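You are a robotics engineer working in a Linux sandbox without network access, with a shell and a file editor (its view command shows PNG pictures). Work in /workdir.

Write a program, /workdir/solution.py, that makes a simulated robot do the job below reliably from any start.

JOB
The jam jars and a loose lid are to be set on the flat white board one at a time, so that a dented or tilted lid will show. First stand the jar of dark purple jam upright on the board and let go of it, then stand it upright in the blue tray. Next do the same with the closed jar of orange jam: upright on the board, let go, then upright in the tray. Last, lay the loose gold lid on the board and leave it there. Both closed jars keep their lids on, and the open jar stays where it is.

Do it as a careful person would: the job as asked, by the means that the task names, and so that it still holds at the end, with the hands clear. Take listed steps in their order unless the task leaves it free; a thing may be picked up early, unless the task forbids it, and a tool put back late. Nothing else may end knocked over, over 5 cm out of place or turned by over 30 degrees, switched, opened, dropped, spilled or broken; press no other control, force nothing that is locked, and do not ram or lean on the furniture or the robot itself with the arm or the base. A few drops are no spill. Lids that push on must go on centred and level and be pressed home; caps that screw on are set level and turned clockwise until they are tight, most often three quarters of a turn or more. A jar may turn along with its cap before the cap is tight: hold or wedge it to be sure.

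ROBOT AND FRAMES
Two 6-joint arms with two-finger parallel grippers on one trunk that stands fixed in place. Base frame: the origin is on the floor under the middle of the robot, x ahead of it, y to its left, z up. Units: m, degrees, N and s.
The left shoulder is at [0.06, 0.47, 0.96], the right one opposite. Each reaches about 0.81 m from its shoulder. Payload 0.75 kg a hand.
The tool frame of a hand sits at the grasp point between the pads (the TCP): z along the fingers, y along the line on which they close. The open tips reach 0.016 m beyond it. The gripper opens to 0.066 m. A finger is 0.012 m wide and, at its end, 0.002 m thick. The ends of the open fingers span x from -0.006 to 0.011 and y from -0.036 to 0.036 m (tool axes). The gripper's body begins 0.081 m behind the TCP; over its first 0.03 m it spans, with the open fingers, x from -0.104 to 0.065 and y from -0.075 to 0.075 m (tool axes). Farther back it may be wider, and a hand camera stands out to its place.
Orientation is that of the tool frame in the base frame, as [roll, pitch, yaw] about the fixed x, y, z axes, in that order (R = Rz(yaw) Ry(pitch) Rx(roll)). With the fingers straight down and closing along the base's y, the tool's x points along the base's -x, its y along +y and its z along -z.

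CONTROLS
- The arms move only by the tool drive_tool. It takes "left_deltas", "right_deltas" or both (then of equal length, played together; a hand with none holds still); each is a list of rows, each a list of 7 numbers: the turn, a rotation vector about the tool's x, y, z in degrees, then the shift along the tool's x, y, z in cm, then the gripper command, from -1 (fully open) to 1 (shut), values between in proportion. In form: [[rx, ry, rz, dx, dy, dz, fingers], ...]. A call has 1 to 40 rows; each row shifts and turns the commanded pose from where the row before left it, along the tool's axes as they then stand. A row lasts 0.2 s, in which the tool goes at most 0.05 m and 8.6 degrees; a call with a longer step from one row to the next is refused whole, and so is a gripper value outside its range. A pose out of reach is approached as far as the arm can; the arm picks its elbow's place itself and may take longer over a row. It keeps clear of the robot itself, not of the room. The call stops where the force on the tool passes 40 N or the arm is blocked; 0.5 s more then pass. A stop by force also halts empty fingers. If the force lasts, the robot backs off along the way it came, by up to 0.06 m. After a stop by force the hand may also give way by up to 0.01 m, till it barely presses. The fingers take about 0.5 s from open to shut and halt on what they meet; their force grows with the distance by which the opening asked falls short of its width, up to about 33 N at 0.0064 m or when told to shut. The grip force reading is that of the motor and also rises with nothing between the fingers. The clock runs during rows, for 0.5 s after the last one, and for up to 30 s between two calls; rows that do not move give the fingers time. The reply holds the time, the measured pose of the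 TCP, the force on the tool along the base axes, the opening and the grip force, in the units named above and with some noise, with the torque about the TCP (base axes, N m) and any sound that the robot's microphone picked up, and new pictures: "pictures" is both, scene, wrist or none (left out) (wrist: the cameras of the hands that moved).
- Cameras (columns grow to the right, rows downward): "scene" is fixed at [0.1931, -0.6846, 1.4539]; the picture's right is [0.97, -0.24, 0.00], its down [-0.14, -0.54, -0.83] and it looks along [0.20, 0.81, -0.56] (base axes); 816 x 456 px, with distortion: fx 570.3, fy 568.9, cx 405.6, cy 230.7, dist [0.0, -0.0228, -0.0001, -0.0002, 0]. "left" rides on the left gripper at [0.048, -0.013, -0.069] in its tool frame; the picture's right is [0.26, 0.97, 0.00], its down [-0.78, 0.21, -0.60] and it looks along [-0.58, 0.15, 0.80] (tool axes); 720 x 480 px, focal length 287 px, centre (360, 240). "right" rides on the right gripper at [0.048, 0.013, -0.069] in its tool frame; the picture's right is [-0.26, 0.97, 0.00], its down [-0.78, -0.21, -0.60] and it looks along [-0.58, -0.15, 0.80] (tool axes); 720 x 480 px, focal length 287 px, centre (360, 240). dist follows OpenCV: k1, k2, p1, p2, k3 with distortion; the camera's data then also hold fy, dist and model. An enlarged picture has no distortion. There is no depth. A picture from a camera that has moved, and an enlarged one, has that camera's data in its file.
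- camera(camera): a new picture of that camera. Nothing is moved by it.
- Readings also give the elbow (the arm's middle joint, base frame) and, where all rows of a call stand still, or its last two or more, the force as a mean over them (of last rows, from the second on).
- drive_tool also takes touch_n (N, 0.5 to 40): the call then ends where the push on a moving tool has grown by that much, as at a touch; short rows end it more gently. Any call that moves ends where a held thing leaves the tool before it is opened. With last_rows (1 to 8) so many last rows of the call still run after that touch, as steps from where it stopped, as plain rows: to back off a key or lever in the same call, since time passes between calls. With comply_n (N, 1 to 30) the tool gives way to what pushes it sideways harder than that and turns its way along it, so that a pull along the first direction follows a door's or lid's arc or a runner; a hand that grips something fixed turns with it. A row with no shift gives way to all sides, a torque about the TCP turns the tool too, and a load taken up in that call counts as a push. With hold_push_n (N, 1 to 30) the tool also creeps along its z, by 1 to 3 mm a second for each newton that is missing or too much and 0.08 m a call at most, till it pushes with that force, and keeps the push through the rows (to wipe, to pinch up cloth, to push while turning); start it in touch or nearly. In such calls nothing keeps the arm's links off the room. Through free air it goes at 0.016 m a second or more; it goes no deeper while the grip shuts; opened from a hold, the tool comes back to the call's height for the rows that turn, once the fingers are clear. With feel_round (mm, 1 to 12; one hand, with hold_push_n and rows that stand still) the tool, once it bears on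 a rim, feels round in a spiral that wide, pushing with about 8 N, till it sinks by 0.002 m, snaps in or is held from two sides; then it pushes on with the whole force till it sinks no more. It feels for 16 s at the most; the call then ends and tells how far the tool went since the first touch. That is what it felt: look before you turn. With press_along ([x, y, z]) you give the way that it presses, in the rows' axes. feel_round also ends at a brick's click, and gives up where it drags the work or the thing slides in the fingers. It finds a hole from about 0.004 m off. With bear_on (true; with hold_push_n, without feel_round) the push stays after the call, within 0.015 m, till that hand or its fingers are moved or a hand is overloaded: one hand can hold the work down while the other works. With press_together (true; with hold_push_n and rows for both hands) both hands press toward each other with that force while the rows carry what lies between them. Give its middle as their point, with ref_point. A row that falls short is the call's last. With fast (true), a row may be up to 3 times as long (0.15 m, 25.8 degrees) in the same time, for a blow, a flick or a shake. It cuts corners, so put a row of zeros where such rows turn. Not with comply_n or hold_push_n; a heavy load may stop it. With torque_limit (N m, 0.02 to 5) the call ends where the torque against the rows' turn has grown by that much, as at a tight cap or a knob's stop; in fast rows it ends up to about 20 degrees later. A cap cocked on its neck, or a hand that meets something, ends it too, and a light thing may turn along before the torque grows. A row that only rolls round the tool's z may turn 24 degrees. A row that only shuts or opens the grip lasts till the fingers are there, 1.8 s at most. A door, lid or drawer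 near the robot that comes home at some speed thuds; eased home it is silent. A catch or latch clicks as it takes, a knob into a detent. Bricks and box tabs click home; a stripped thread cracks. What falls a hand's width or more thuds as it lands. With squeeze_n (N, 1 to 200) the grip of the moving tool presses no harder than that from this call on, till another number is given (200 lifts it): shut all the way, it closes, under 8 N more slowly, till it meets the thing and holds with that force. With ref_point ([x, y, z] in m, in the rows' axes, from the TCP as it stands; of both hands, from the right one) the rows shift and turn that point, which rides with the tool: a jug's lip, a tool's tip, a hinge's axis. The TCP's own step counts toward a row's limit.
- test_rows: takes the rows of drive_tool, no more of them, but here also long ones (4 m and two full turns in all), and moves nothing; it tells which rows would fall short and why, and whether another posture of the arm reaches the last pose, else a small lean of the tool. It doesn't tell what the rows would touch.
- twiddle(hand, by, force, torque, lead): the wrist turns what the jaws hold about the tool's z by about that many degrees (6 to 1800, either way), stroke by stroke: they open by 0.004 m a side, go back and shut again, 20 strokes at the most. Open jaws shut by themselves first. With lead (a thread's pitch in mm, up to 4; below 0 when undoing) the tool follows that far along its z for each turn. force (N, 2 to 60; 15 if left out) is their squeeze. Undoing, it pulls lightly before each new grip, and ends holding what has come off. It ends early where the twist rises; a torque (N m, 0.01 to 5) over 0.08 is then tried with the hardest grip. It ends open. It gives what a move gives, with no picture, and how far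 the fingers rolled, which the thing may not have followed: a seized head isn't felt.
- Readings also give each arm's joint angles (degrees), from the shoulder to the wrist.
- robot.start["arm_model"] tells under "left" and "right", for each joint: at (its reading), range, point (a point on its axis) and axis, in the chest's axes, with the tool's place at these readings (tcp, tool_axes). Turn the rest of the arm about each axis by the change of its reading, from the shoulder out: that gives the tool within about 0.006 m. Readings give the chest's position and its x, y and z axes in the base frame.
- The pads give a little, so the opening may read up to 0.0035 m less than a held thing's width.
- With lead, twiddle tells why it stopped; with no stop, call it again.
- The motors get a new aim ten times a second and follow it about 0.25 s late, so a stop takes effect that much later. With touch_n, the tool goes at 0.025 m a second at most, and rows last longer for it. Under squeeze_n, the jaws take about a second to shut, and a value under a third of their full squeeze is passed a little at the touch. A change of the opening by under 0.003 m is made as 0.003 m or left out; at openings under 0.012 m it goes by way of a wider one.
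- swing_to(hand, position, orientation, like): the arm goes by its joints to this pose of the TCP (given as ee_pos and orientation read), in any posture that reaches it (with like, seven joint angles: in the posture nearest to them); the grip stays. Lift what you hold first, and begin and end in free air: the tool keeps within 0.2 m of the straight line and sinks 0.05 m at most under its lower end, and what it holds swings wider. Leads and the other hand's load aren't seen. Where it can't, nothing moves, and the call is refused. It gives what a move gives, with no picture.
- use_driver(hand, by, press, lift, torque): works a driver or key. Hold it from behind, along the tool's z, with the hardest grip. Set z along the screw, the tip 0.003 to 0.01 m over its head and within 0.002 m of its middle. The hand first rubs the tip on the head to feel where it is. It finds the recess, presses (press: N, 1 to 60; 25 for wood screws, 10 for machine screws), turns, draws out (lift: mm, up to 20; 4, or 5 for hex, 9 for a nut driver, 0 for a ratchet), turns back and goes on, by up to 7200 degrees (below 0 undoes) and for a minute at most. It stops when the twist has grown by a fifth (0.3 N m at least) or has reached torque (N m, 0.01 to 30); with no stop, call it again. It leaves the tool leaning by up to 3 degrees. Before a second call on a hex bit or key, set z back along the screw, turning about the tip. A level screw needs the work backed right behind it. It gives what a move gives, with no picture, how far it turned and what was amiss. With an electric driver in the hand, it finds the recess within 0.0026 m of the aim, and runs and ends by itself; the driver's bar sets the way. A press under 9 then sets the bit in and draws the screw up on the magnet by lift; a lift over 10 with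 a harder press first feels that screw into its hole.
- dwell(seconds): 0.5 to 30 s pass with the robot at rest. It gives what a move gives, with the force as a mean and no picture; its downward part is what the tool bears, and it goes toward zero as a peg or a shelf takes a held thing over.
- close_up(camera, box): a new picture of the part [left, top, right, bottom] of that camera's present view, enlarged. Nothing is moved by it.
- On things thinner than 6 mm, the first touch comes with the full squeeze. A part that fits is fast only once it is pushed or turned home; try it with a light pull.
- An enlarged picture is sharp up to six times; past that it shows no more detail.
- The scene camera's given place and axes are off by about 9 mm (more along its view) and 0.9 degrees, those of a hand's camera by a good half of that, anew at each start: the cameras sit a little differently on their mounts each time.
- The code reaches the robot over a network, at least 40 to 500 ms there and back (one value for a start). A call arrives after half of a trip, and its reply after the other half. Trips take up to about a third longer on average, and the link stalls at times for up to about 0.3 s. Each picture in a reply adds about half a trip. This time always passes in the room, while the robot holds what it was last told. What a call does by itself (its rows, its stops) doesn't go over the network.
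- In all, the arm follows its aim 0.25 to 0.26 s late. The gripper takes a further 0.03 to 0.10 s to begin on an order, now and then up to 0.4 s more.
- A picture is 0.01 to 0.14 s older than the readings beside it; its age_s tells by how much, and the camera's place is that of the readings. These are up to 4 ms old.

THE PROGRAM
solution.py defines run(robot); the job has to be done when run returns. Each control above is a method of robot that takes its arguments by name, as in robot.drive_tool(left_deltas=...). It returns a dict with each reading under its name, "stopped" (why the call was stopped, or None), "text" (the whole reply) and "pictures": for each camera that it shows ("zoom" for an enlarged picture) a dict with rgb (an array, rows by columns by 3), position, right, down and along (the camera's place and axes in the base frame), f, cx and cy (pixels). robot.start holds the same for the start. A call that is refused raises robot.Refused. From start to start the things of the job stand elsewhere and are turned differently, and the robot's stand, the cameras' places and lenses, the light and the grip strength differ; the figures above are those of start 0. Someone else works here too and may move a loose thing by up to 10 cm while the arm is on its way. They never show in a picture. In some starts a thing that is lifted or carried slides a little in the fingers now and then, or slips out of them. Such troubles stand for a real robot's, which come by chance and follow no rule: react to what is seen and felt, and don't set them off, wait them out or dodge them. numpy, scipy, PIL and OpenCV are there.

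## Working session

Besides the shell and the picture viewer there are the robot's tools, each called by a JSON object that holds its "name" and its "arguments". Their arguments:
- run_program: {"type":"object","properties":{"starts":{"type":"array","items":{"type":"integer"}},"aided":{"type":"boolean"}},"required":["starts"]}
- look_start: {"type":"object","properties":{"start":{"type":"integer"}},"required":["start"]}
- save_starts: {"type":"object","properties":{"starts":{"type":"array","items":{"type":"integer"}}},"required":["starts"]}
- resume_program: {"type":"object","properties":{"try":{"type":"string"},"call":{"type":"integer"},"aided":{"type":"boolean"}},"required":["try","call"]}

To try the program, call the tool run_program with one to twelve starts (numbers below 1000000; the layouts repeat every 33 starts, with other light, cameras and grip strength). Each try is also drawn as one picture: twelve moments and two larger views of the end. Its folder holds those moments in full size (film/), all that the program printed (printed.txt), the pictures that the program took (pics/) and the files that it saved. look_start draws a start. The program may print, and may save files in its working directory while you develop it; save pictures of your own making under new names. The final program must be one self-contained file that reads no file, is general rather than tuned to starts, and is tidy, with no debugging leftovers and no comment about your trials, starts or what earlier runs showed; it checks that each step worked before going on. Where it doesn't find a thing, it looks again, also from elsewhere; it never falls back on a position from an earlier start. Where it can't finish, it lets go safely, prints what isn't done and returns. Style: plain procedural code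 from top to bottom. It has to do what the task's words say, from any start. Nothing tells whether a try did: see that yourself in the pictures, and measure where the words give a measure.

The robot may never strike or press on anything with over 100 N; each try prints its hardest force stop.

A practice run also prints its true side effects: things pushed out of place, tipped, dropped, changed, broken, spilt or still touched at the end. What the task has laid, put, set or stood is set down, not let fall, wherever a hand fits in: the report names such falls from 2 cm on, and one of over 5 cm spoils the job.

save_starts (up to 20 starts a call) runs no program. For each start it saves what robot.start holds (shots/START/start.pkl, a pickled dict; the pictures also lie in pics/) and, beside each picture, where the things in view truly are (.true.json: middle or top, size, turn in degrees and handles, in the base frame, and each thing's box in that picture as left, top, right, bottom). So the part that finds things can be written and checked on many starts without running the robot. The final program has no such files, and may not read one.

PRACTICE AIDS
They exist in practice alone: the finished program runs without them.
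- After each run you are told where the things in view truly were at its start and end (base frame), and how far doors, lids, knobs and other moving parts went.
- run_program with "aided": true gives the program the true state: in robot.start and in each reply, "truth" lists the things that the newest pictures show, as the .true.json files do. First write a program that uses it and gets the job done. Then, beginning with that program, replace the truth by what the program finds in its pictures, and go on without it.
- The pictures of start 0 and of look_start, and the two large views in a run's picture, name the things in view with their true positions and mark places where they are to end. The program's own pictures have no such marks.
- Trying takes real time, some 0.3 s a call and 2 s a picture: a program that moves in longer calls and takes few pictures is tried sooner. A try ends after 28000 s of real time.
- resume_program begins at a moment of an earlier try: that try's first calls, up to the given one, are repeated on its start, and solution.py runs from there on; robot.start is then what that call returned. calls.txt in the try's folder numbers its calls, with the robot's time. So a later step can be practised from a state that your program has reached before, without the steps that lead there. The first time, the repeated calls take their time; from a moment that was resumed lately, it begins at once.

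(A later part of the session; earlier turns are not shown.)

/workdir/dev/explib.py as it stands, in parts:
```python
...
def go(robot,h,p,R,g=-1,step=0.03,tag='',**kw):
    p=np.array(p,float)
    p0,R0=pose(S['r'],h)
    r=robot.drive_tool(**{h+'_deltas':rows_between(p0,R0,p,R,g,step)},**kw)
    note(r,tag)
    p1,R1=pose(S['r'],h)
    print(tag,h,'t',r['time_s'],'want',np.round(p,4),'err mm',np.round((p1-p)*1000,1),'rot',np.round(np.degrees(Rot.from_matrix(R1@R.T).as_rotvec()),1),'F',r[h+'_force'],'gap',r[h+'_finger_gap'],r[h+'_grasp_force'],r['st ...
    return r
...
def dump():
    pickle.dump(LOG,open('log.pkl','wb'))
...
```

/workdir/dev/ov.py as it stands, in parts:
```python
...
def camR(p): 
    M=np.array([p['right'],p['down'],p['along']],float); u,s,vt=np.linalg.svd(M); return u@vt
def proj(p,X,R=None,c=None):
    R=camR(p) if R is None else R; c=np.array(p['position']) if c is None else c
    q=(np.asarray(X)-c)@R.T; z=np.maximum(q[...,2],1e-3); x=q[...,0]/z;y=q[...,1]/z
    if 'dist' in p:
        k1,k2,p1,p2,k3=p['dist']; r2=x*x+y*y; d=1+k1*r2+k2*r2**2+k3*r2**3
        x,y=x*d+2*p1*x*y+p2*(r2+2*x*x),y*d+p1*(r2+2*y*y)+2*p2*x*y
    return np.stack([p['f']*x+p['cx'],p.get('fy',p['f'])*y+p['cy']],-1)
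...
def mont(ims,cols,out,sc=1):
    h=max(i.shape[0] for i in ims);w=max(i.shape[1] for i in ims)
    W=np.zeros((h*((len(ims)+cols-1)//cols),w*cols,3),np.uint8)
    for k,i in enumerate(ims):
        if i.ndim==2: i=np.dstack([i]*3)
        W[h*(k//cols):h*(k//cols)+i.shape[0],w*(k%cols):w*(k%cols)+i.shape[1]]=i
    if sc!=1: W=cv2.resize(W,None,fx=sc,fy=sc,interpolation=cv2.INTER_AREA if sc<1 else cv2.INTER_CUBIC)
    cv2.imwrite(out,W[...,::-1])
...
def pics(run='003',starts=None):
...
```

View /workdir/m0.png

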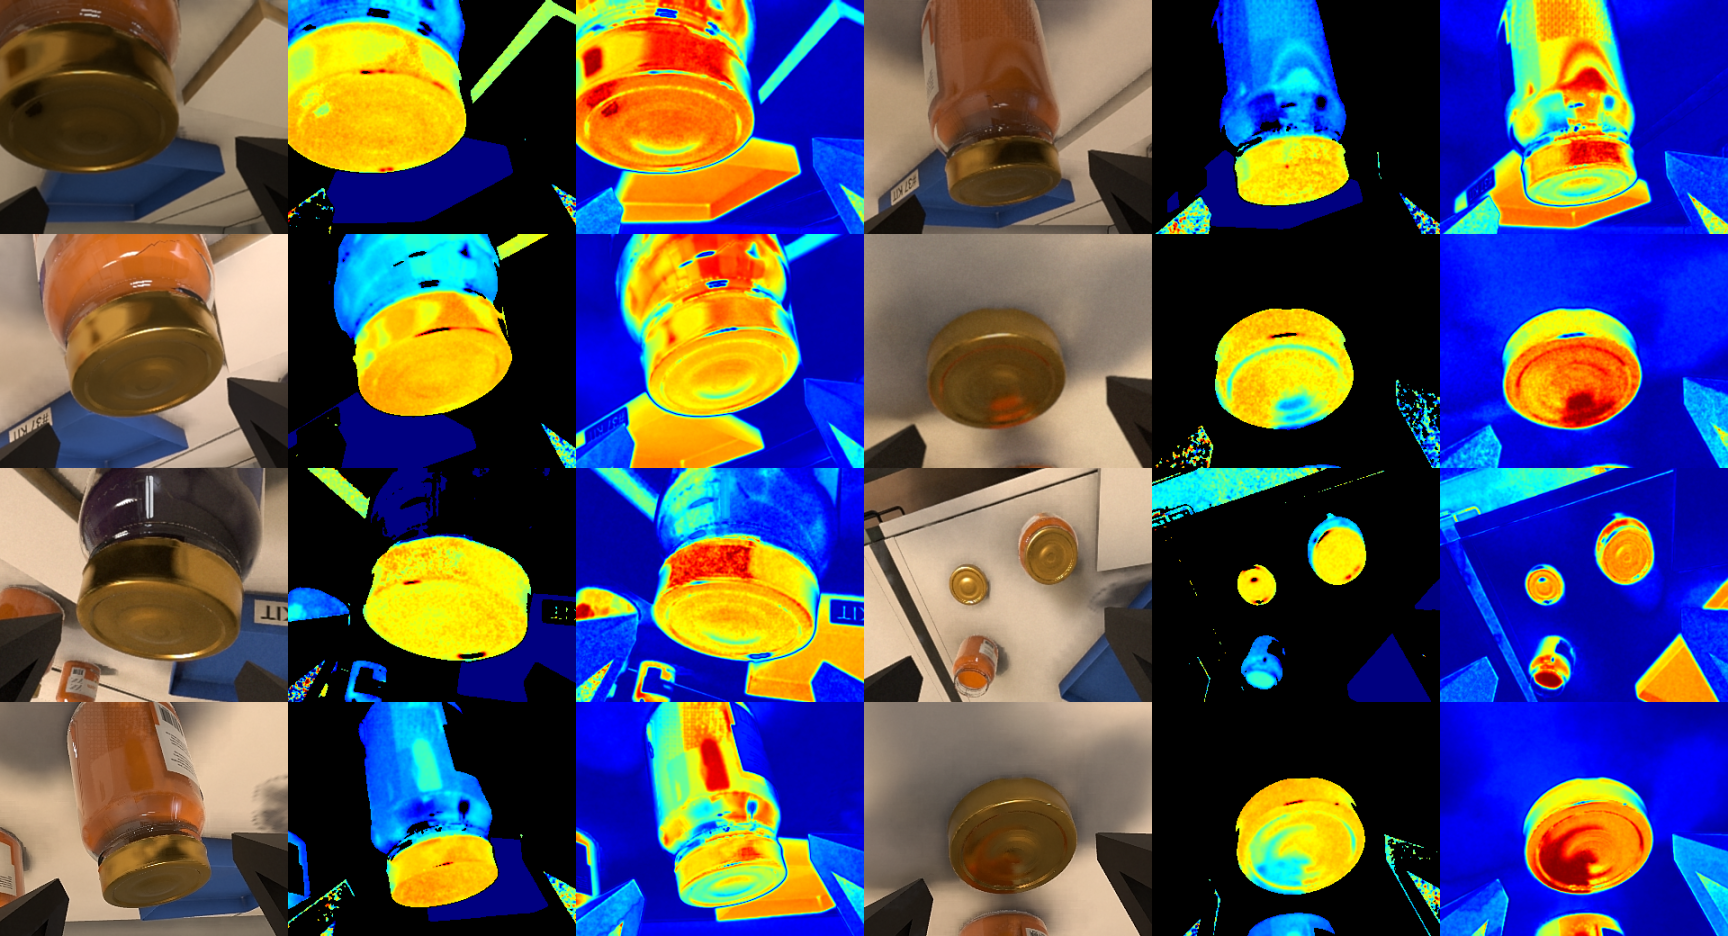

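```bash
cd /workdir; cat > dev/t.py <<'E'
import sys; sys.path.insert(0,'dev')
from ov import *
ims=[]
for s,c in((3,'right'),(7,'left'),(4,'right')):
    d=pickle.load(open(f'shots/{s}/start.pkl','rb')); p=d['pictures'][c]
    pos=np.array(d[c+'_ee_pos']);R=Rot.from_euler('xyz',d[c+'_orientation'],degrees=True).as_matrix()
    print(np.round(R.T@(p['position']-pos),4),np.round(camR(p)@R,4),p['f'])
    im=(255*(p['rgb']/255.)**0.5).astype(np.uint8)
    x0,y0=170,110
    im=cv2.resize(im[y0:y0+190,x0:x0+390],None,fx=4,fy=4,interpolation=cv2.INTER_CUBIC)
    for x in(-0.006,0.006):
        for y in(-0.033,0.033):
            u=(proj(p,pos+R@[x,y,0.016])-[x0,y0])*4; cv2.circle(im,tuple(int(v) for v in u),3,(0,255,0),-1)
    ims.append(im)
mont(ims[:2],1,'m0.png',0.8)
print({ (s,c):pickle.load(open(f'shots/{s}/start.pkl','rb'))['pictures'][c]['f'] for s in range(0,20,3) for c in('left',)})
E
python3 dev/t.py
```

```text
[ 0.0476  0.0127 -0.0691] [[-2.552e-01  9.669e-01  6.000e-04]
 [-7.748e-01 -2.041e-01 -5.983e-01]
 [-5.784e-01 -1.532e-01  8.012e-01]] 287.0
[ 0.048  -0.0135 -0.0697] [[ 2.556e-01  9.668e-01  6.000e-04]
 [-7.755e-01  2.054e-01 -5.970e-01]
 [-5.773e-01  1.521e-01  8.022e-01]] 287.0
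[ 0.0477  0.0127 -0.0693] [[-0.2562  0.9666  0.0019]
 [-0.7764 -0.2046 -0.5962]
 [-0.5759 -0.1542  0.8029]] 287.0
{(0, 'left'): 287.0, (3, 'left'): 287.0, (6, 'left'): 287.0, (9, 'left'): 287.0, (12, 'left'): 287.0, (15, 'left'): 287.0, (18, 'left'): 287.0}
```

View /workdir/m0.png

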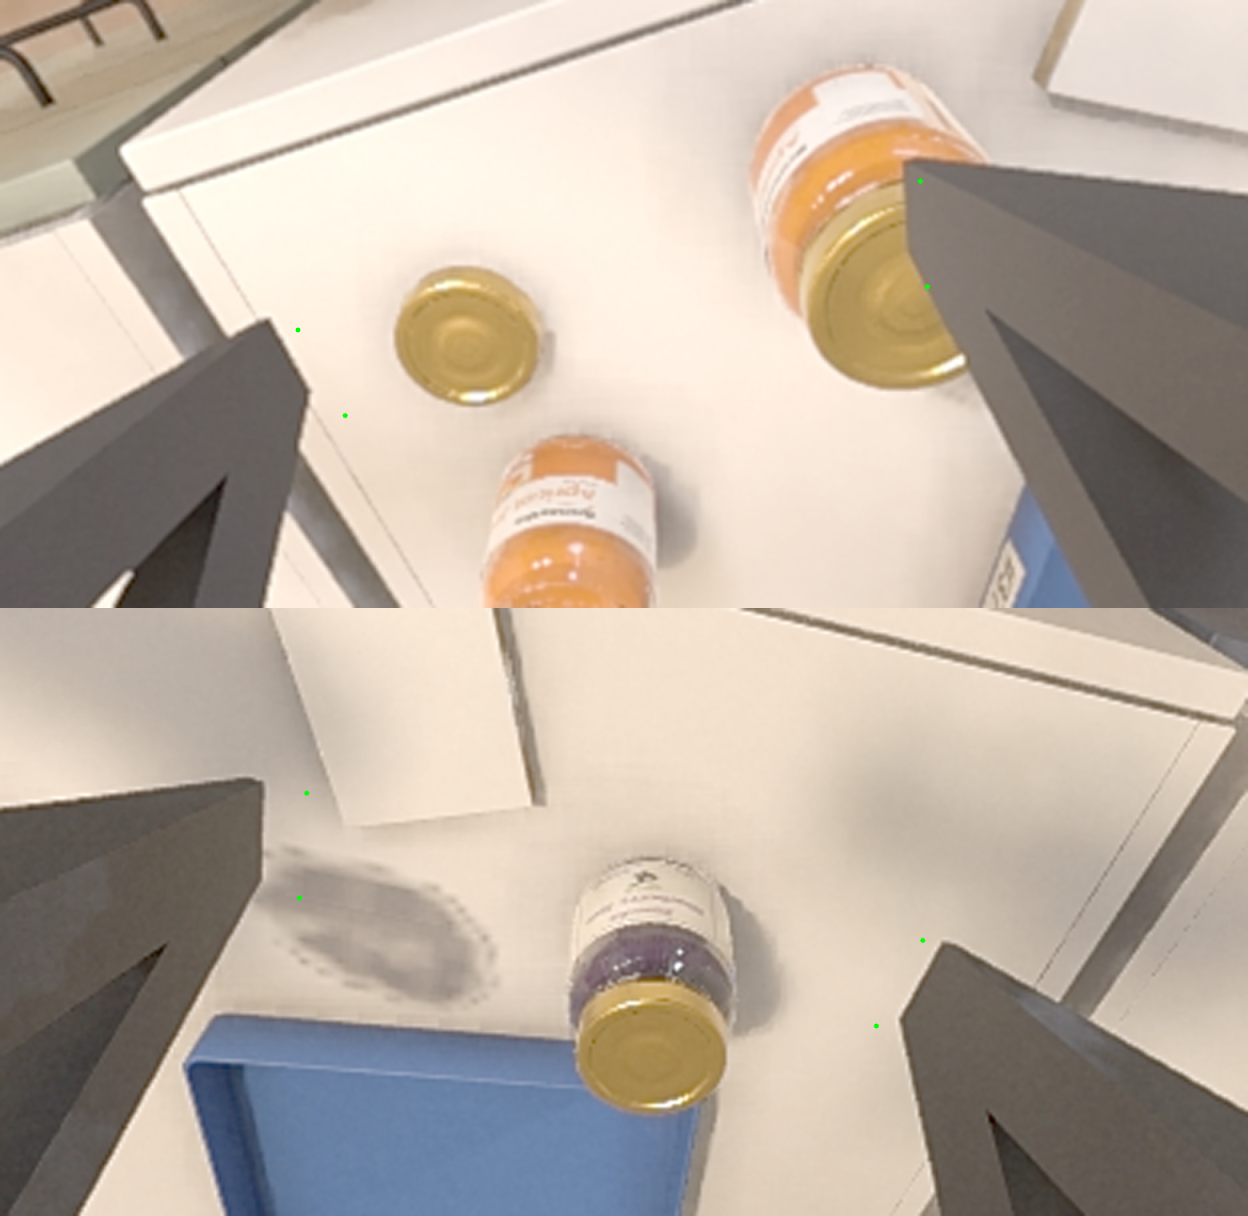

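```bash
cd /workdir; cat > dev/fing.py <<'E'
import sys; sys.path.insert(0,'dev')
from ov import *
from scipy.ndimage import map_coordinates as mc
from scipy.optimize import least_squares
def samp(im,u): return mc(im,[u[...,1]-0.5,u[...,0]-0.5],order=1,mode='nearest')
def lines(g,poly,search=35):
    poly=np.array(poly,float)
    segs=[]
    for a,b in zip(poly[:-1],poly[1:]):
        t=np.linspace(0.15,0.85,25)[:,None]; d=(b-a)/np.linalg.norm(b-a); segs.append((a+(b-a)*t,np.array([d[1],-d[0]]),d))
    cen=poly.mean(0); segs=[(u,n if n@(u.mean(0)-cen)>0 else -n,d) for u,n,d in segs]
    sh=np.stack(np.meshgrid(*[np.arange(-search,search+1)]*2),-1).reshape(-1,1,2)
    gs=cv2.GaussianBlur(np.log(g+5),(0,0),1.5)
    sc=sum(np.clip(samp(gs,u+sh+2*n)-samp(gs,u+sh-2*n),-1,0.7).mean(1) for u,n,d in segs)
    s=sh[sc.argmax(),0]; out=[]
    for u,n,d in segs:
        o=np.arange(-5,5.01,0.25); pr=samp(cv2.GaussianBlur(g,(0,0),1),(u+s)[:,None]+o[None,:,None]*n)
        gr=pr[:,2:]-pr[:,:-2]; w=np.maximum(gr-0.5*gr.max(1,keepdims=True),0)+1e-9; off=(w*o[1:-1]).sum(1)/w.sum(1)
        e=u+s+off[:,None]*n
        vx,vy,x0,y0=cv2.fitLine(e.astype(np.float32),cv2.DIST_HUBER,0,0.01,0.01).ravel()
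        res=np.abs((e-[x0,y0])@[vy,-vx]); out.append((e,np.array([vy,-vx,-(vy*x0-vx*y0)]),np.percentile(res,90)))
    return out
def inter(a,b): c=np.cross(a,b); return c[:2]/c[2]
NEAR=[(129,168),(229,160),(229,188),(179,262)]; FAR=[(510,258),(438,210),(425,230),(437,320)]
D=[]
for s in range(20):
    d=pickle.load(open(f'shots/{s}/start.pkl','rb'))
    for c in('left','right'):
        g=d['pictures'][c]['rgb'].astype(np.float32).mean(2)
        if c=='right': g=np.ascontiguousarray(g[:,::-1])
        L=lines(g,NEAR)+lines(g,FAR)
        C=np.array([inter(L[i][1],L[i+1][1]) for i in(0,1,3,4)]); q=max(l[2] for l in L)
        if q<0.6: D.append((s,c,L,C))
print(len(D)); C=np.array([d[3] for d in D]); print(C.mean(0).round(1).tolist(),C.std(0).round(1).tolist())
Rn=np.array([[.2556,.9668,0],[-.7757,.2051,-.5968],[-.5770,.1525,.8024]]);u,_,vt=np.linalg.svd(Rn);Rn=u@vt; cn=np.array([0.0478,-0.0130,-0.0693])
P=dict(f=287.,cx=360.,cy=240.)
def pr(X,c,R): q=(X-c)@R.T; return q[...,:2]/q[...,2:]*287+[360,240]
log=pickle.load(open('runs/002_start0/log.pkl','rb'))
G={t:r['pictures']['left']['rgb'].astype(np.float32).mean(2) for t,r in log if t in('g0','g1','g-1')}
Lo=lines(G['g-1'],NEAR)+lines(G['g-1'],FAR); Lh=lines(G['g0'],[(183,192),(283,174),(283,201),(247,275)],6)+lines(G['g0'],[(455,262),(389,198),(379,222),(385,312)],6)
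print([np.round(inter(Lh[i][1],Lh[i+1][1]),1) for i in(0,1,3,4)],[round(l[2],2) for l in Lh],[np.round(inter(Lo[i][1],Lo[i+1][1]),1) for i in(0,1,3,4)])
obs=[(i,0.066,d[2]) for i,d in enumerate(D)]+[(len(D),0.066,Lo),(len(D),0.0329,Lh)]
def wire(m,gap,sg):
    A=m[0:3];B=m[3:6];A2=A+[m[6],m[7],-0.025];B2=B+[m[8],m[9],-0.025]
    W=np.array([A2,A,B,B2])+[0,(gap-0.066)/2,0]; return W*[1,sg,1]
def res(x):
    m=x[:10]/1000;r=[]
    for i,gap,L in obs:
        e=x[10+6*i:16+6*i]; R=Rn@Rot.from_rotvec(np.radians(e[3:])).as_matrix(); c=cn+e[:3]/1000
        for k,sg in((0,-1),(3,1)):
            U=pr(wire(m,gap,sg),c,R)
            for j in range(3):
                d=U[j+1]-U[j];n=np.array([d[1],-d[0]])/np.linalg.norm(d); r.append(((L[k+j][0][[2,12,22]]-U[j])@n)/0.3)
    e=x[10:].reshape(-1,6); r+=[e[:,:3].ravel()/3,e[:,3:].ravel()/0.3]
    return np.concatenate(r)
x0=np.r_[6,33,16,-6,33,16,5,5,-5,0,np.zeros(6*(len(D)+1))]
o=least_squares(res,x0,loss='soft_l1'); print(o.x[:10].round(2),np.sqrt(np.mean(res(o.x)[:18*len(obs)]**2))*0.3, res(o.x)[18*len(obs)-36:18*len(obs)].round(1))
e=o.x[10:].reshape(-1,6); print(e.mean(0).round(2),e.std(0).round(2),np.abs(e).max(0).round(1),e[-1].round(1))
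E
python3 dev/fing.py
```

```text
2
[[257.70001220703125, 153.5], [256.3999938964844, 186.0], [460.3999938964844, 204.0], [446.79998779296875, 228.5]] [[5.0, 8.800000190734863], [4.800000190734863, 9.899999618530273], [4.800000190734863, 9.100000381469727], [4.199999809265137, 9.899999618530273]]
[array([284.9, 172.3], dtype=float32), array([282., 202.], dtype=float32), array([389.6, 196.4], dtype=float32), array([378.2, 216.8], dtype=float32)] [np.float64(0.16), np.float64(0.14), np.float64(0.11), np.float64(0.98), np.float64(2.41), np.float64(0.2)] [array([229.4, 159.8], dtype=float32), array([229.7, 190.7], dtype=float32), array([435.2, 208.1], dtype=float32), array([423.3, 233. ], dtype=float32)]
[ 9.38 33.32 14.33 -0.78 32.98 13.7   4.57 12.09 -9.16  2.63] 0.7793109466508126 [  0.   -0.2  -0.3  -0.   -0.4  -0.7   0.2   0.8   1.4   0.2  -0.   -3.1
   0.1  -0.    0.6  -0.1   0.   -0.    0.6   0.3   0.9   0.5   0.2  -0.5
  -0.5  -0.3   0.4   7.2  -0.3   0.5   2.3  -0.4 -14.4   0.4   0.4  -0.6]
[ 0.16  4.48 -0.76 -0.13  0.   -0.08] [1.98 3.79 4.85 0.2  0.22 0.26] [2.8 9.8 7.1 0.4 0.3 0.3] [ 2.8  9.8  0.3 -0.1  0.3 -0.3]
```

```bash
cd /workdir; python3 - <<'E'
s=open('dev/fing.py').read()
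s=s.replace("def inter(a,b)","""_l=lines
def lines(g,poly,search=35):
    poly=np.array(poly,float)
    for k in range(4):
        L=_l(g,poly,search if k==0 else 0)
        A,B=inter(L[0][1],L[1][1]),inter(L[1][1],L[2][1])
        def foot(p,l): return p-(p@l[:2]+l[2])*l[:2]
        if np.linalg.norm(A-B)>50 or np.linalg.norm(A-B)<10: break
        poly=np.array([foot(poly[0]+A-poly[1],L[0][1]),A,B,foot(poly[3]+B-poly[2],L[2][1])],float)
    return L
def inter(a,b)""").replace("(510,258),(438,210),(425,230),(437,320)","(510,250),(436,209),(424,229),(436,320)").replace("(455,262),(389,198),(379,222),(385,312)","(450,245),(390,198),(379,221),(385,312)")
open('dev/fing.py','w').write(s)
E
python3 dev/fing.py
```

```text
5
[[256.3999938964844, 155.8000030517578], [255.1999969482422, 187.39999389648438], [461.5, 206.89999389648438], [448.0, 231.60000610351562]] [[8.699999809265137, 7.900000095367432], [8.199999809265137, 7.5], [10.399999618530273, 7.400000095367432], [9.199999809265137, 7.599999904632568]]
[array([284.9, 172.3], dtype=float32), array([282. , 201.8], dtype=float32), array([387.7, 196.7], dtype=float32), array([378.4, 224. ], dtype=float32)] [np.float64(0.12), np.float64(0.13), np.float64(0.15), np.float64(0.96), np.float64(2.48), np.float64(0.19)] [array([229.3, 159.9], dtype=float32), array([229.8, 190.6], dtype=float32), array([435.2, 208. ], dtype=float32), array([423.3, 233.2], dtype=float32)]
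[ 9.27 33.4  13.33 -0.75 33.04 12.46  4.72 11.75 -9.02  2.44] 0.38833326058136275 [-0.2 -0.2 -0.2 -0.5 -0.2 -0.3  0.4  0.3  0.9  0.5  0.6 -1.9  0.   0.3
  0.3  0.4 -0.2  0.2  0.4  0.5  0.5  1.2  0.5  0.  -0.6 -0.9 -0.1  0.2
  0.2  0.1 -0.8 -1.6  0.6 -0.4  0.2  0.7]
[-0.09  2.36 -1.14  0.18 -0.01  0.17] [3.65 3.44 6.62 0.37 0.16 0.31] [ 6.4  9.7 10.8  0.8  0.3  0.5] [ 2.6  9.7 -1.2  0.   0.1 -0.3]
```

```bash
cd /workdir; python3 - <<'E'
s=open('dev/fing.py').read().split("D=[]")[0]
exec(s)
ims=[]
for s in range(6):
    d=pickle.load(open(f'shots/{s}/start.pkl','rb'))
    for c in('left',):
        rgb=d['pictures'][c]['rgb']; g=rgb.astype(np.float32).mean(2)
        L=lines(g,NEAR)+lines(g,FAR); print(s,[round(float(l[2]),2) for l in L])
        im=cv2.resize(rgb[150:330,400:560],None,fx=3,fy=3,interpolation=cv2.INTER_CUBIC)
        for l in L[3:]:
            for u in l[0]: cv2.circle(im,tuple(int(v) for v in (u-[400,150])*3),1,(0,255,0),-1)
        ims.append(im)
mont(ims[:3],3,'m0.png',0.8)
E
```

```text
0 [0.11, 2.68, 2.86, 0.09, 0.07, 0.13]
1 [0.13, 0.06, 0.25, 0.54, 2.3, 0.08]
2 [0.09, 0.11, 0.15, 0.12, 0.04, 3.22]
3 [0.22, 0.13, 0.22, 0.6, 0.08, 2.89]
4 [0.1, 1.61, 4.34, 0.25, 0.07, 0.61]
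5 [1.43, 0.12, 2.48, 0.26, 0.08, 0.17]
```

View /workdir/m0.png

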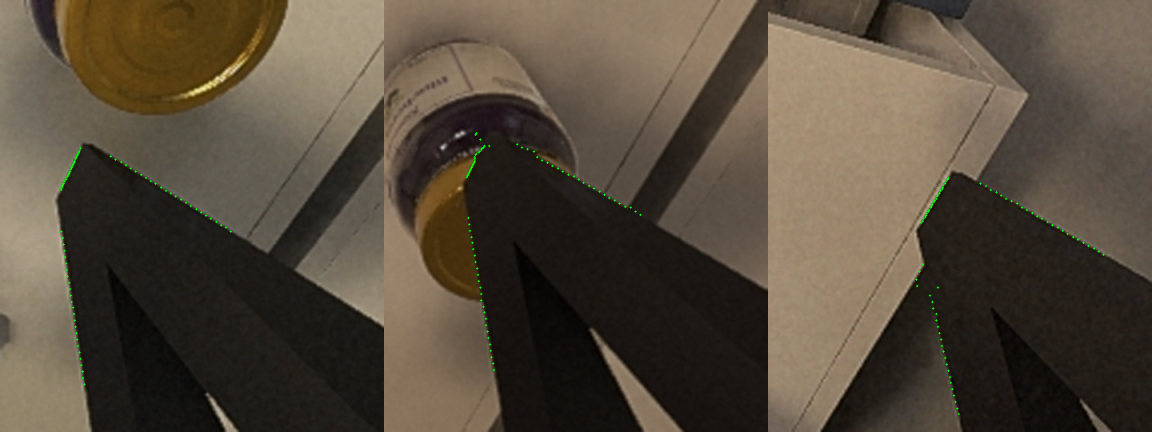

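```bash
cd /workdir; python3 - <<'E'
s=open('dev/fing.py').read()
s=s.replace("cv2.DIST_HUBER","cv2.DIST_WELSCH").replace("out.append((e,np.array([vy,-vx,-(vy*x0-vx*y0)]),np.percentile(res,90)))","e=e-np.outer((e-[x0,y0])@[vy,-vx],[vy,-vx]); out.append((e,np.array([vy,-vx,-(vy*x0-vx*y0)]),np.percentile(res,60)))").replace("if q<0.6:","if q<0.25:")
s=s.replace("        if c=='right': g=np","        for r in pics('003',[s]):\n            if r['hand']==c and r['tag'] in('park','s1','s2'): g=np.maximum(g,r['pic']['rgb'].astype(np.float32).mean(2))\n        if c=='right': g=np")
s=s.replace("+[(len(D),0.066,Lo),(len(D),0.0329,Lh)]","+[(len(D),0.066,Lo),(len(D),0.0329,Lh)]").replace("o=least_squares(res,x0,loss='soft_l1')","o=least_squares(res,x0,loss='cauchy',max_nfev=40)")
open('dev/fing.py','w').write(s)
E
time python3 dev/fing.py
```

```text
13
[[255.6999969482422, 156.39999389648438], [254.8000030517578, 184.8000030517578], [458.29998779296875, 206.5], [445.20001220703125, 231.0]] [[8.100000381469727, 12.100000381469727], [7.800000190734863, 15.699999809265137], [10.800000190734863, 10.399999618530273], [9.600000381469727, 9.800000190734863]]
[array([284.9, 172.3], dtype=float32), array([282. , 201.8], dtype=float32), array([387.7, 196.7], dtype=float32), array([378.4, 224.5], dtype=float32)] [np.float64(0.07), np.float64(0.1), np.float64(0.09), np.float64(0.09), np.float64(0.16), np.float64(0.09)] [array([229.3, 159.9], dtype=float32), array([229.8, 190.6], dtype=float32), array([435.2, 208. ], dtype=float32), array([423.3, 233.2], dtype=float32)]
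[ 7.62 35.09 16.34 -3.19 34.88 16.05  6.46  6.69 -6.9   1.46] 7.627966996404748 [  0.1  -1.5  -3.2  -1.1   0.    1.2   1.5  -1.3  -4.   -5.5  -6.5  -7.6
  -1.2   0.3   1.7   3.5   0.4  -2.8  21.8  13.4   5.    3.8   4.9   5.9
   3.4  -1.   -5.5   0.3   0.1  -0.1 -14.4 -12.1  -9.7  -9.6 -12.  -14.4]
[-0.3   0.33 -0.02  0.02  0.27  0.59] [1.73 1.27 1.41 1.   0.52 0.72] [2.8 3.1 2.3 2.5 1.6 2.1] [ 2.6  3.1 -1.9  2.5 -0.1  2.1]
real	0m11.505s
user	0m14.876s
sys	0m0.187s
```

```bash
cd /workdir; python3 - <<'E'
s=open('dev/fing.py').read()
s=s.replace("if q<0.25:","if q<0.6 and 28<np.linalg.norm(C[0]-C[1])<36 and 24<np.linalg.norm(C[2]-C[3])<31:").replace("o=least_squares(res,x0,loss='cauchy',max_nfev=40)","o=least_squares(res,x0,loss='linear',max_nfev=10);o=least_squares(res,o.x,loss='soft_l1',max_nfev=40);print(np.abs(res(o.x)[:18*len(obs)]).reshape(-1,18).max(1).round(1))")
open('dev/fing.py','w').write(s)
E
time python3 dev/fing.py
```

```text
11
[[256.20001220703125, 155.0], [255.10000610351562, 185.39999389648438], [457.20001220703125, 205.3000030517578], [444.1000061035156, 229.6999969482422]] [[6.900000095367432, 7.400000095367432], [6.300000190734863, 7.5], [8.300000190734863, 7.300000190734863], [7.400000095367432, 7.099999904632568]]
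[array([284.9, 172.3], dtype=float32), array([282. , 201.8], dtype=float32), array([387.7, 196.7], dtype=float32), array([378.4, 224.5], dtype=float32)] [np.float64(0.07), np.float64(0.1), np.float64(0.09), np.float64(0.09), np.float64(0.16), np.float64(0.09)] [array([229.3, 159.9], dtype=float32), array([229.8, 190.6], dtype=float32), array([435.2, 208. ], dtype=float32), array([423.3, 233.2], dtype=float32)]
[ 0.8  0.8  1.   0.7  0.7  1.  37.   0.8  1.   0.7  0.9  0.7  1.3]
[ 9.14 33.38 16.2  -0.97 33.09 15.59  4.67 12.02 -8.88  2.41] 0.8983984226471442 [-0.1 -0.1 -0.2 -0.2 -0.3 -0.4  0.2  0.4  0.7  0.4  0.  -0.3  0.1  0.3
  0.5 -0.  -0.1 -0.1 -0.   0.5  1.1  0.5  0.2 -0.1 -0.3 -0.2 -0.1  0.2
  0.  -0.1 -1.3 -0.4  0.6 -0.3 -0.   0.3]
[ 0.12  2.74  0.14 -0.07 -0.    0.07] [2.62 3.   4.99 0.28 0.14 0.63] [5.  9.6 7.  0.6 0.3 1.9] [ 2.5  9.6  1.8  0.   0.1 -0.3]
real	0m8.064s
user	0m10.091s
sys	0m0.142s
```

```bash
cd /workdir
cat > dev/vision.py <<'E'
import cv2
import numpy as np
from scipy.ndimage import map_coordinates
from scipy.optimize import least_squares
from scipy.spatial.transform import Rotation

COUNTER_Z = 0.839
LID_RADIUS, LID_HEIGHT = 0.0305, 0.014
JAR_RADIUS, JAR_LID_Z = 0.036, 0.100
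BOARD_SIZE = np.array([0.144, 0.083, 0.016])
TRAY_SIZE = np.array([0.200, 0.260, 0.040])
FINGER_TIP = np.array([[13.8, 45.4, -8.8], [9.1, 33.4, 16.2], [-1.0, 33.1, 15.6], [-9.9, 35.5, -9.4]]) / 1000
OPEN_GAP = 0.066
UP = np.array([0.0, 0.0, 1.0])


def turn(vector):
    return Rotation.from_rotvec(vector).as_matrix()


def tool_pose(reading, hand):
    axes = Rotation.from_euler("xyz", reading[hand + "_orientation"], degrees=True).as_matrix()
    return np.array(reading[hand + "_ee_pos"], float), axes


def make_view(picture, reading, hand, mount):
    rgb = picture["rgb"].astype(np.float32)
    sample = rgb[: rgb.shape[0] // 2 : 3, ::3].reshape(-1, 3)
    pale = sample[(sample.max(1) < 250) & (sample.min(1) > 0.5 * sample.max(1))]
    if len(pale) < 50:
        pale = sample
    white = np.median(pale[pale.sum(1) >= np.percentile(pale.sum(1), 60)], axis=0) + 1
    tcp, tool = tool_pose(reading, hand)
    u, _, vt = np.linalg.svd(np.array([picture["right"], picture["down"], picture["along"]], float))
    return {"colour": rgb / white, "position": np.array(picture["position"]) + tool @ mount, "axes": u @ vt,
            "f": picture["f"], "centre": np.array([picture["cx"], picture["cy"]]),
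            "tcp": tcp, "tool": tool, "gap": reading[hand + "_finger_gap"]}


def project(view, points):
    local = (points - view["position"]) @ view["axes"].T
    return view["f"] * local[..., :2] / np.maximum(local[..., 2:], 0.005) + view["centre"]


def rays(view, pixels):
    flat = (np.asarray(pixels, float) - view["centre"]) / view["f"]
    return np.concatenate([flat, np.ones(flat.shape[:-1] + (1,))], axis=-1) @ view["axes"]


def on_level(view, pixels, z):
    direction = rays(view, pixels)
    return view["position"] + direction * (z - view["position"][2]) / np.minimum(direction[..., 2:], -0.02)


def sample(image, pixels):
    return map_coordinates(image, [pixels[..., 1] - 0.5, pixels[..., 0] - 0.5], order=1, mode="nearest")


def finger_outlines(view):
    """Pixels of both fingertips' outlines: along one edge, across the end and back along the other edge."""
    tip = FINGER_TIP + [0, (view["gap"] - OPEN_GAP) / 2, 0]
    return [project(view, view["tcp"] + (tip * [1, side, 1]) @ view["tool"].T) for side in (-1, 1)]


def free_pixels(view, margin=4):
    """Where the picture shows the room, and not the fingers or its own border."""
    free = np.zeros(view["colour"].shape[:2], np.uint8)
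    free[2:-2, 2:-2] = 1
    for a2, a, b, b2 in finger_outlines(view):
        outline = np.int32([a + 12 * (a2 - a), a, b, b + 12 * (b2 - b)])
        cv2.fillPoly(free, [outline], 0)
        cv2.polylines(free, [outline], True, 0, 2 * margin)
    return free


def colour_masks(view):
    smooth = cv2.GaussianBlur(view["colour"], (0, 0), 0.9)
    r, g, b = smooth[..., 0], smooth[..., 1], smooth[..., 2]
    hue = np.degrees(np.arctan2(np.sqrt(3) * (g - b), 2 * r - g - b))
    value = smooth.max(2)
    saturation = (value - smooth.min(2)) / (value + 0.04)
    free = free_pixels(view, 1) > 0
    masks = {"gold": (hue > 33) & (hue < 62) & (saturation > 0.33),
             "orange": (hue > 5) & (hue <= 33) & (saturation > 0.42),
             "blue": (hue > -160) & (hue < -125) & (saturation > 0.35),
             "purple": (hue > -125) & (hue < -20) & (saturation > 0.12) & (value < 0.6)}
    return {name: (mask & free).astype(np.uint8) for name, mask in masks.items()}


def edge_samples(corners, counts):
    """Points along a polyline, and their unit normals that point away from its middle."""
    points, normals = [], []
    for a, b, count in zip(corners[:-1], corners[1:], counts):
        normal = np.array([b[1] - a[1], a[0] - b[0]]) / (np.linalg.norm(b - a) + 1e-9)
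        normal *= np.sign(normal @ ((a + b) / 2 - corners.mean(0)))
        points.append(a + np.linspace(0.12, 0.88, count)[:, None] * (b - a))
        normals.append(np.tile(normal, (count, 1)))
    return np.concatenate(points), np.concatenate(normals)


def calibrate_mount(views):
    """Shift of a camera on its mount (tool axes), from where its own fingertips show; and the share of them seen."""
    view = views[0]
    bright = np.max([v["colour"].mean(2) for v in views], axis=0)
    bright = cv2.GaussianBlur(bright, (0, 0), 1.0)

    def outline(shift):
        shifted = dict(view, position=view["position"] + view["tool"] @ shift)
        parts = [edge_samples(corners, (12, 12, 12)) for corners in finger_outlines(shifted)]
        return np.concatenate([p[0] for p in parts]), np.concatenate([p[1] for p in parts])

    grid = np.mgrid[-48:49:2, -48:49:2].reshape(2, -1).T[:, None]
    logarithm = np.log(cv2.GaussianBlur(bright, (0, 0), 1.5) + 0.05)
    best = (-np.inf, None, None)
    for depth in np.arange(-0.014, 0.0141, 0.002):
        shift = depth * view["tool"].T @ view["axes"][2]
        points, normals = outline(shift)
        step = sample(logarithm, points + grid + 3 * normals) - sample(logarithm, points + grid - 3 * normals)
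        score = np.clip(step, -0.5, 0.8).mean(1)
        if score.max() > best[0]:
            best = (score.max(), shift, points + grid[score.argmax()])
    shift = least_squares(lambda s: (outline(s)[0] - best[2]).ravel(), best[1], x_scale=1e-3).x
    for reach in (5, 3, 2):
        points, normals = outline(shift)
        offsets = np.arange(-reach, reach + 0.1, 0.25)
        line = points[:, None] + offsets[:, None] * normals[:, None]
        rise = sample(bright, line + normals[:, None] / 2) - sample(bright, line - normals[:, None] / 2)
        weight = np.maximum(rise - 0.6 * rise.max(1, keepdims=True), 0) + 1e-9
        found = points + normals * ((weight @ offsets) / weight.sum(1))[:, None]
        clear = rise.max(1) > 0.03
        fit = least_squares(lambda s: np.r_[clear * np.sum((outline(s)[0] - found) * normals, 1), s], shift,
                            x_scale=1e-3, loss="cauchy", f_scale=0.7)
        shift = fit.x
    return shift, np.mean(clear & (np.abs(fit.fun[:-3]) < 1.5))


def ring(radius, z, count=40):
    angle = np.arange(count) * 2 * np.pi / count
    return np.stack([radius * np.cos(angle), radius * np.sin(angle), np.full(count, z)], 1)


def rectangle(size, z, radius=0.0):
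    """Corners of a level rectangle about the origin, in order round it; with a radius they are rounded."""
    signs = np.array([[1, 1], [-1, 1], [-1, -1], [1, -1]])
    corners = signs * (np.asarray(size[:2]) / 2 - radius)
    if radius:
        corners = (corners[:, None] + ring(radius, 0, 12)[:, :2]).reshape(-1, 2)
    return np.c_[corners, np.full(len(corners), z)]


LID_SHAPE = np.r_[ring(LID_RADIUS, -0.007), ring(LID_RADIUS, 0.0055), ring(LID_RADIUS - 0.0015, 0.007)]
TRAY_SHAPE = np.r_[rectangle(TRAY_SIZE, TRAY_SIZE[2], 0.012), rectangle(TRAY_SIZE - 0.008, 0.0, 0.012)]


def beyond_outline(pixels, shape_pixels):
    """How far pixels lie outside the convex outline of a projected shape (below 0: inside)."""
    hull = shape_pixels[cv2.convexHull(shape_pixels.astype(np.float32), returnPoints=False)[:, 0]]
    side = np.roll(hull, -1, 0) - hull
    normal = np.c_[side[:, 1], -side[:, 0]] / (np.linalg.norm(side, axis=1, keepdims=True) + 1e-9)
    return (pixels @ normal.T - np.sum(normal * hull, 1)).max(1)


def blob_outlines(view, mask, least_area, trim=3):
    """For each patch of a mask: its area and those points of its border that no finger hides."""
    mask = cv2.morphologyEx(mask, cv2.MORPH_OPEN, cv2.getStructuringElement(cv2.MORPH_ELLIPSE, (trim, trim)))
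    free = free_pixels(view)
    for contour in cv2.findContours(mask, cv2.RETR_EXTERNAL, cv2.CHAIN_APPROX_NONE)[0]:
        border = contour[:, 0]
        border = border[free[border[:, 1], border[:, 0]] > 0]
        if cv2.contourArea(contour) >= least_area and len(border) >= 20:
            yield contour[:, 0] + 0.5, border[:: 1 + len(border) // 150] + 0.5
E
cat > dev/truepose.py <<'E'
import sys; sys.path.insert(0,'dev')
from ov import *
from vision import *
def zrot(d): return turn([0,0,np.radians(d)])
def truefit(v,T):
    M=colour_masks(v); items=[]
    for t in T:
        if t['name']=='lid':
            X=LID_SHAPE+t['centre']; c=project(v,np.array(t['centre'])); rad=np.ptp(project(v,X),axis=0).max()/2
            best=None
            for con,b in blob_outlines(v,M['gold'],80):
                d=np.linalg.norm(con.mean(0)-c); r=np.ptp(con,axis=0).max()/2
                if d<35+0.3*rad and 0.6<r/rad<1.4 and(best is None or d<best[0]): best=(d,b)
            if best: items.append((X,best[1],'l'))
        if t['name'].startswith('hard'):
            X=TRAY_SHAPE@zrot(t['yaw']).T+[*t['centre'][:2],0.839]
            bs=[b for con,b in blob_outlines(v,M['blue'],800)]
            if bs and ((X-v['position'])@v['axes'][2]).min()>0.03: items.append((X,np.concatenate(bs),'t'))
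    def vv(x): R=turn(x[3:]); return dict(v,position=v['tcp']+x[:3]+R@(v['position']-v['tcp']),axes=v['axes']@R.T)
    def res(x): w=vv(x); return np.concatenate([beyond_outline(b,project(w,X))+(1.0 if k=='l' else 0.5) for X,b,k in items]+[x[:3]/0.02,x[3:]/0.1])
    if len(items)<2: return None
    x=np.zeros(6)
    for fs in(10,3,1): o=least_squares(res,x,x_scale=[1e-3]*3+[3e-3]*3,loss='cauchy',f_scale=fs,diff_step=None); x=o.x
    cov=np.linalg.inv(o.jac.T@o.jac)*10
    return x,np.sqrt(np.diag(cov)),np.mean(np.abs(o.fun)<1.5),''.join(k for _,_,k in items),vv(x)
def mounts(P):
    m={}
    for h in('left','right'):
        vs=[make_view(r['pic'],r['read'],h,np.zeros(3)) for r in P if r['hand']==h and r['tag'] in('park','s1')][:2]
        m[h],q=calibrate_mount(vs); m[h+'q']=q
    return m
if __name__=='__main__':
  out=[]
  for s in(1,2,3,4,5,7):
    P=list(pics('003',[s])); m=mounts(P); print('start',s,{k:np.round(v*(1000 if len(k)<6 and k[-1]!='q' else 1),2).tolist() for k,v in m.items()})
    for r in sorted(P,key=lambda r:r['hand']):
        h=r['hand']; v=make_view(r['pic'],r['read'],h,m[h]); f=truefit(v,r['T'])
        if f is None: continue
        x,sd,q,k,w=f
        if q>0.7 and sd[:3].max()<0.003:
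            out.append((s,h,r['tag'],x,sd,r['read']))
            if s in(1,4): print(h[0],r['tag'].ljust(4),k.ljust(4),'dp',np.round(x[:3]*1000,0),'dr base',np.round(np.degrees(x[3:]),1),'tool',np.round(np.degrees(v['tool'].T@x[3:]),1),'sd',np.round(sd[:3].max()*1000,1),np.round(np.degrees(sd[3:].max()),1),round(q,2))
  pickle.dump(out,open('dev/true.pkl','wb')); print(len(out))
E
time python3 dev/truepose.py
```

```text
start 1 {'left': [2.19, 2.34, -4.45], 'leftq': 1.0, 'right': [-5.36, 1.24, 8.68], 'rightq': 1.0}
l s2   tlll dp [-3.  1.  1.] dr base [-0.8  0.7 -2.3] tool [1.5 0.4 2. ] sd 2.0 0.3 0.7
l P2   tl   dp [-2.  3.  3.] dr base [-0.5  0.5 -0.6] tool [ 0.9  0.1 -0. ] sd 1.2 0.5 0.72
r s1   tll  dp [2. 7. 2.] dr base [-1.5 -3.8 -4.1] tool [ 1.5 -3.8  4.1] sd 2.7 0.5 0.89
r O1   tl   dp [-7.  7.  6.] dr base [-0.8 -2.4  0.3] tool [ 1.6 -0.9 -1.8] sd 1.3 0.5 0.78
r L1   tl   dp [-1.  6.  6.] dr base [-1.6 -1.8 -0.3] tool [ 2.2 -0.5 -0.7] sd 1.7 0.8 0.78
start 2 {'left': [-2.31, 0.1, 11.54], 'leftq': 1.0, 'right': [1.46, 2.94, -0.76], 'rightq': 1.0}
start 3 {'left': [-5.22, -1.42, 3.76], 'leftq': 1.0, 'right': [0.62, 2.01, 0.12], 'rightq': 1.0}
start 4 {'left': [1.86, -0.83, -0.17], 'leftq': 1.0, 'right': [-2.04, -0.9, 6.93], 'rightq': 1.0}
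l B1   tll  dp [-4. -2.  4.] dr base [-2.4  2.4  3.7] tool [ 1.9 -0.2 -4.7] sd 1.3 0.2 0.74
l P1   tll  dp [-3.  2.  3.] dr base [-3.7  1.1  3.8] tool [ 0.4 -0.6 -5.4] sd 1.4 0.2 0.7
r O1   tll  dp [-6.  1.  8.] dr base [ 0.6 -0.4 -0.7] tool [ 0.4 -0.7  0.6] sd 1.4 0.3 0.7
r O2   tl   dp [-6.  0.  6.] dr base [ 1.1 -0.3 -0.1] tool [-0.4 -1.1  0.4] sd 1.0 0.4 0.73
r O3   tl   dp [-5.  2.  6.] dr base [ 1.  -0.5 -0.2] tool [-0.1 -1.   0.4] sd 0.5 0.4 0.71
start 5 {'left': [-1.86, -3.71, 4.43], 'leftq': 0.99, 'right': [-3.44, -1.05, 6.3], 'rightq': 1.0}
start 7 {'left': [-0.26, 2.11, 6.45], 'leftq': 1.0, 'right': [-1.5, -1.15, -5.65], 'rightq': 1.0}
37
real	0m17.250s
user	0m16.703s
sys	0m0.523s
```

```bash
cd /workdir; cat > dev/t.py <<'E'
import sys; sys.path.insert(0,'dev')
from truepose import *
ims=[]
for s,tags in((4,('s2','B1')),(7,('s1','s3'))):
    P=list(pics('003',[s])); m=mounts(P)
    for r in P:
        if r['hand']=='left' and r['tag'] in tags:
            v=make_view(r['pic'],r['read'],'left',m['left']); x,sd,q,k,w=truefit(v,r['T'])
            im=cv2.resize(r['pic']['rgb'],None,fx=2,fy=2,interpolation=cv2.INTER_CUBIC)
            for t in r['T']:
                if t['name']=='lid': X=LID_SHAPE+t['centre']
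                elif t['name'][:3]=='har': X=TRAY_SHAPE@zrot(t['yaw']).T+[*t['centre'][:2],0.839]
                elif t['name'][:3]=='mel': X=rectangle(BOARD_SIZE,0.855)@zrot(t['yaw']).T+[*t['centre'][:2],0]
                else: continue
                cv2.polylines(im,[np.int32(cv2.convexHull((project(w,X)*2-0.5).astype(np.float32))*16)],True,(0,255,0),1,cv2.LINE_AA,4)
            print(s,r['tag'],q,k); ims.append(im[:520,300:1250])
mont(ims,2,'m0.png',0.9)
E
python3 dev/t.py
```

```text
4 s2 0.9111111111111111 tlll
4 B1 0.7437070938215103 tll
7 s1 0.8897243107769424 tll
7 s3 0.7670454545454546 tll
```

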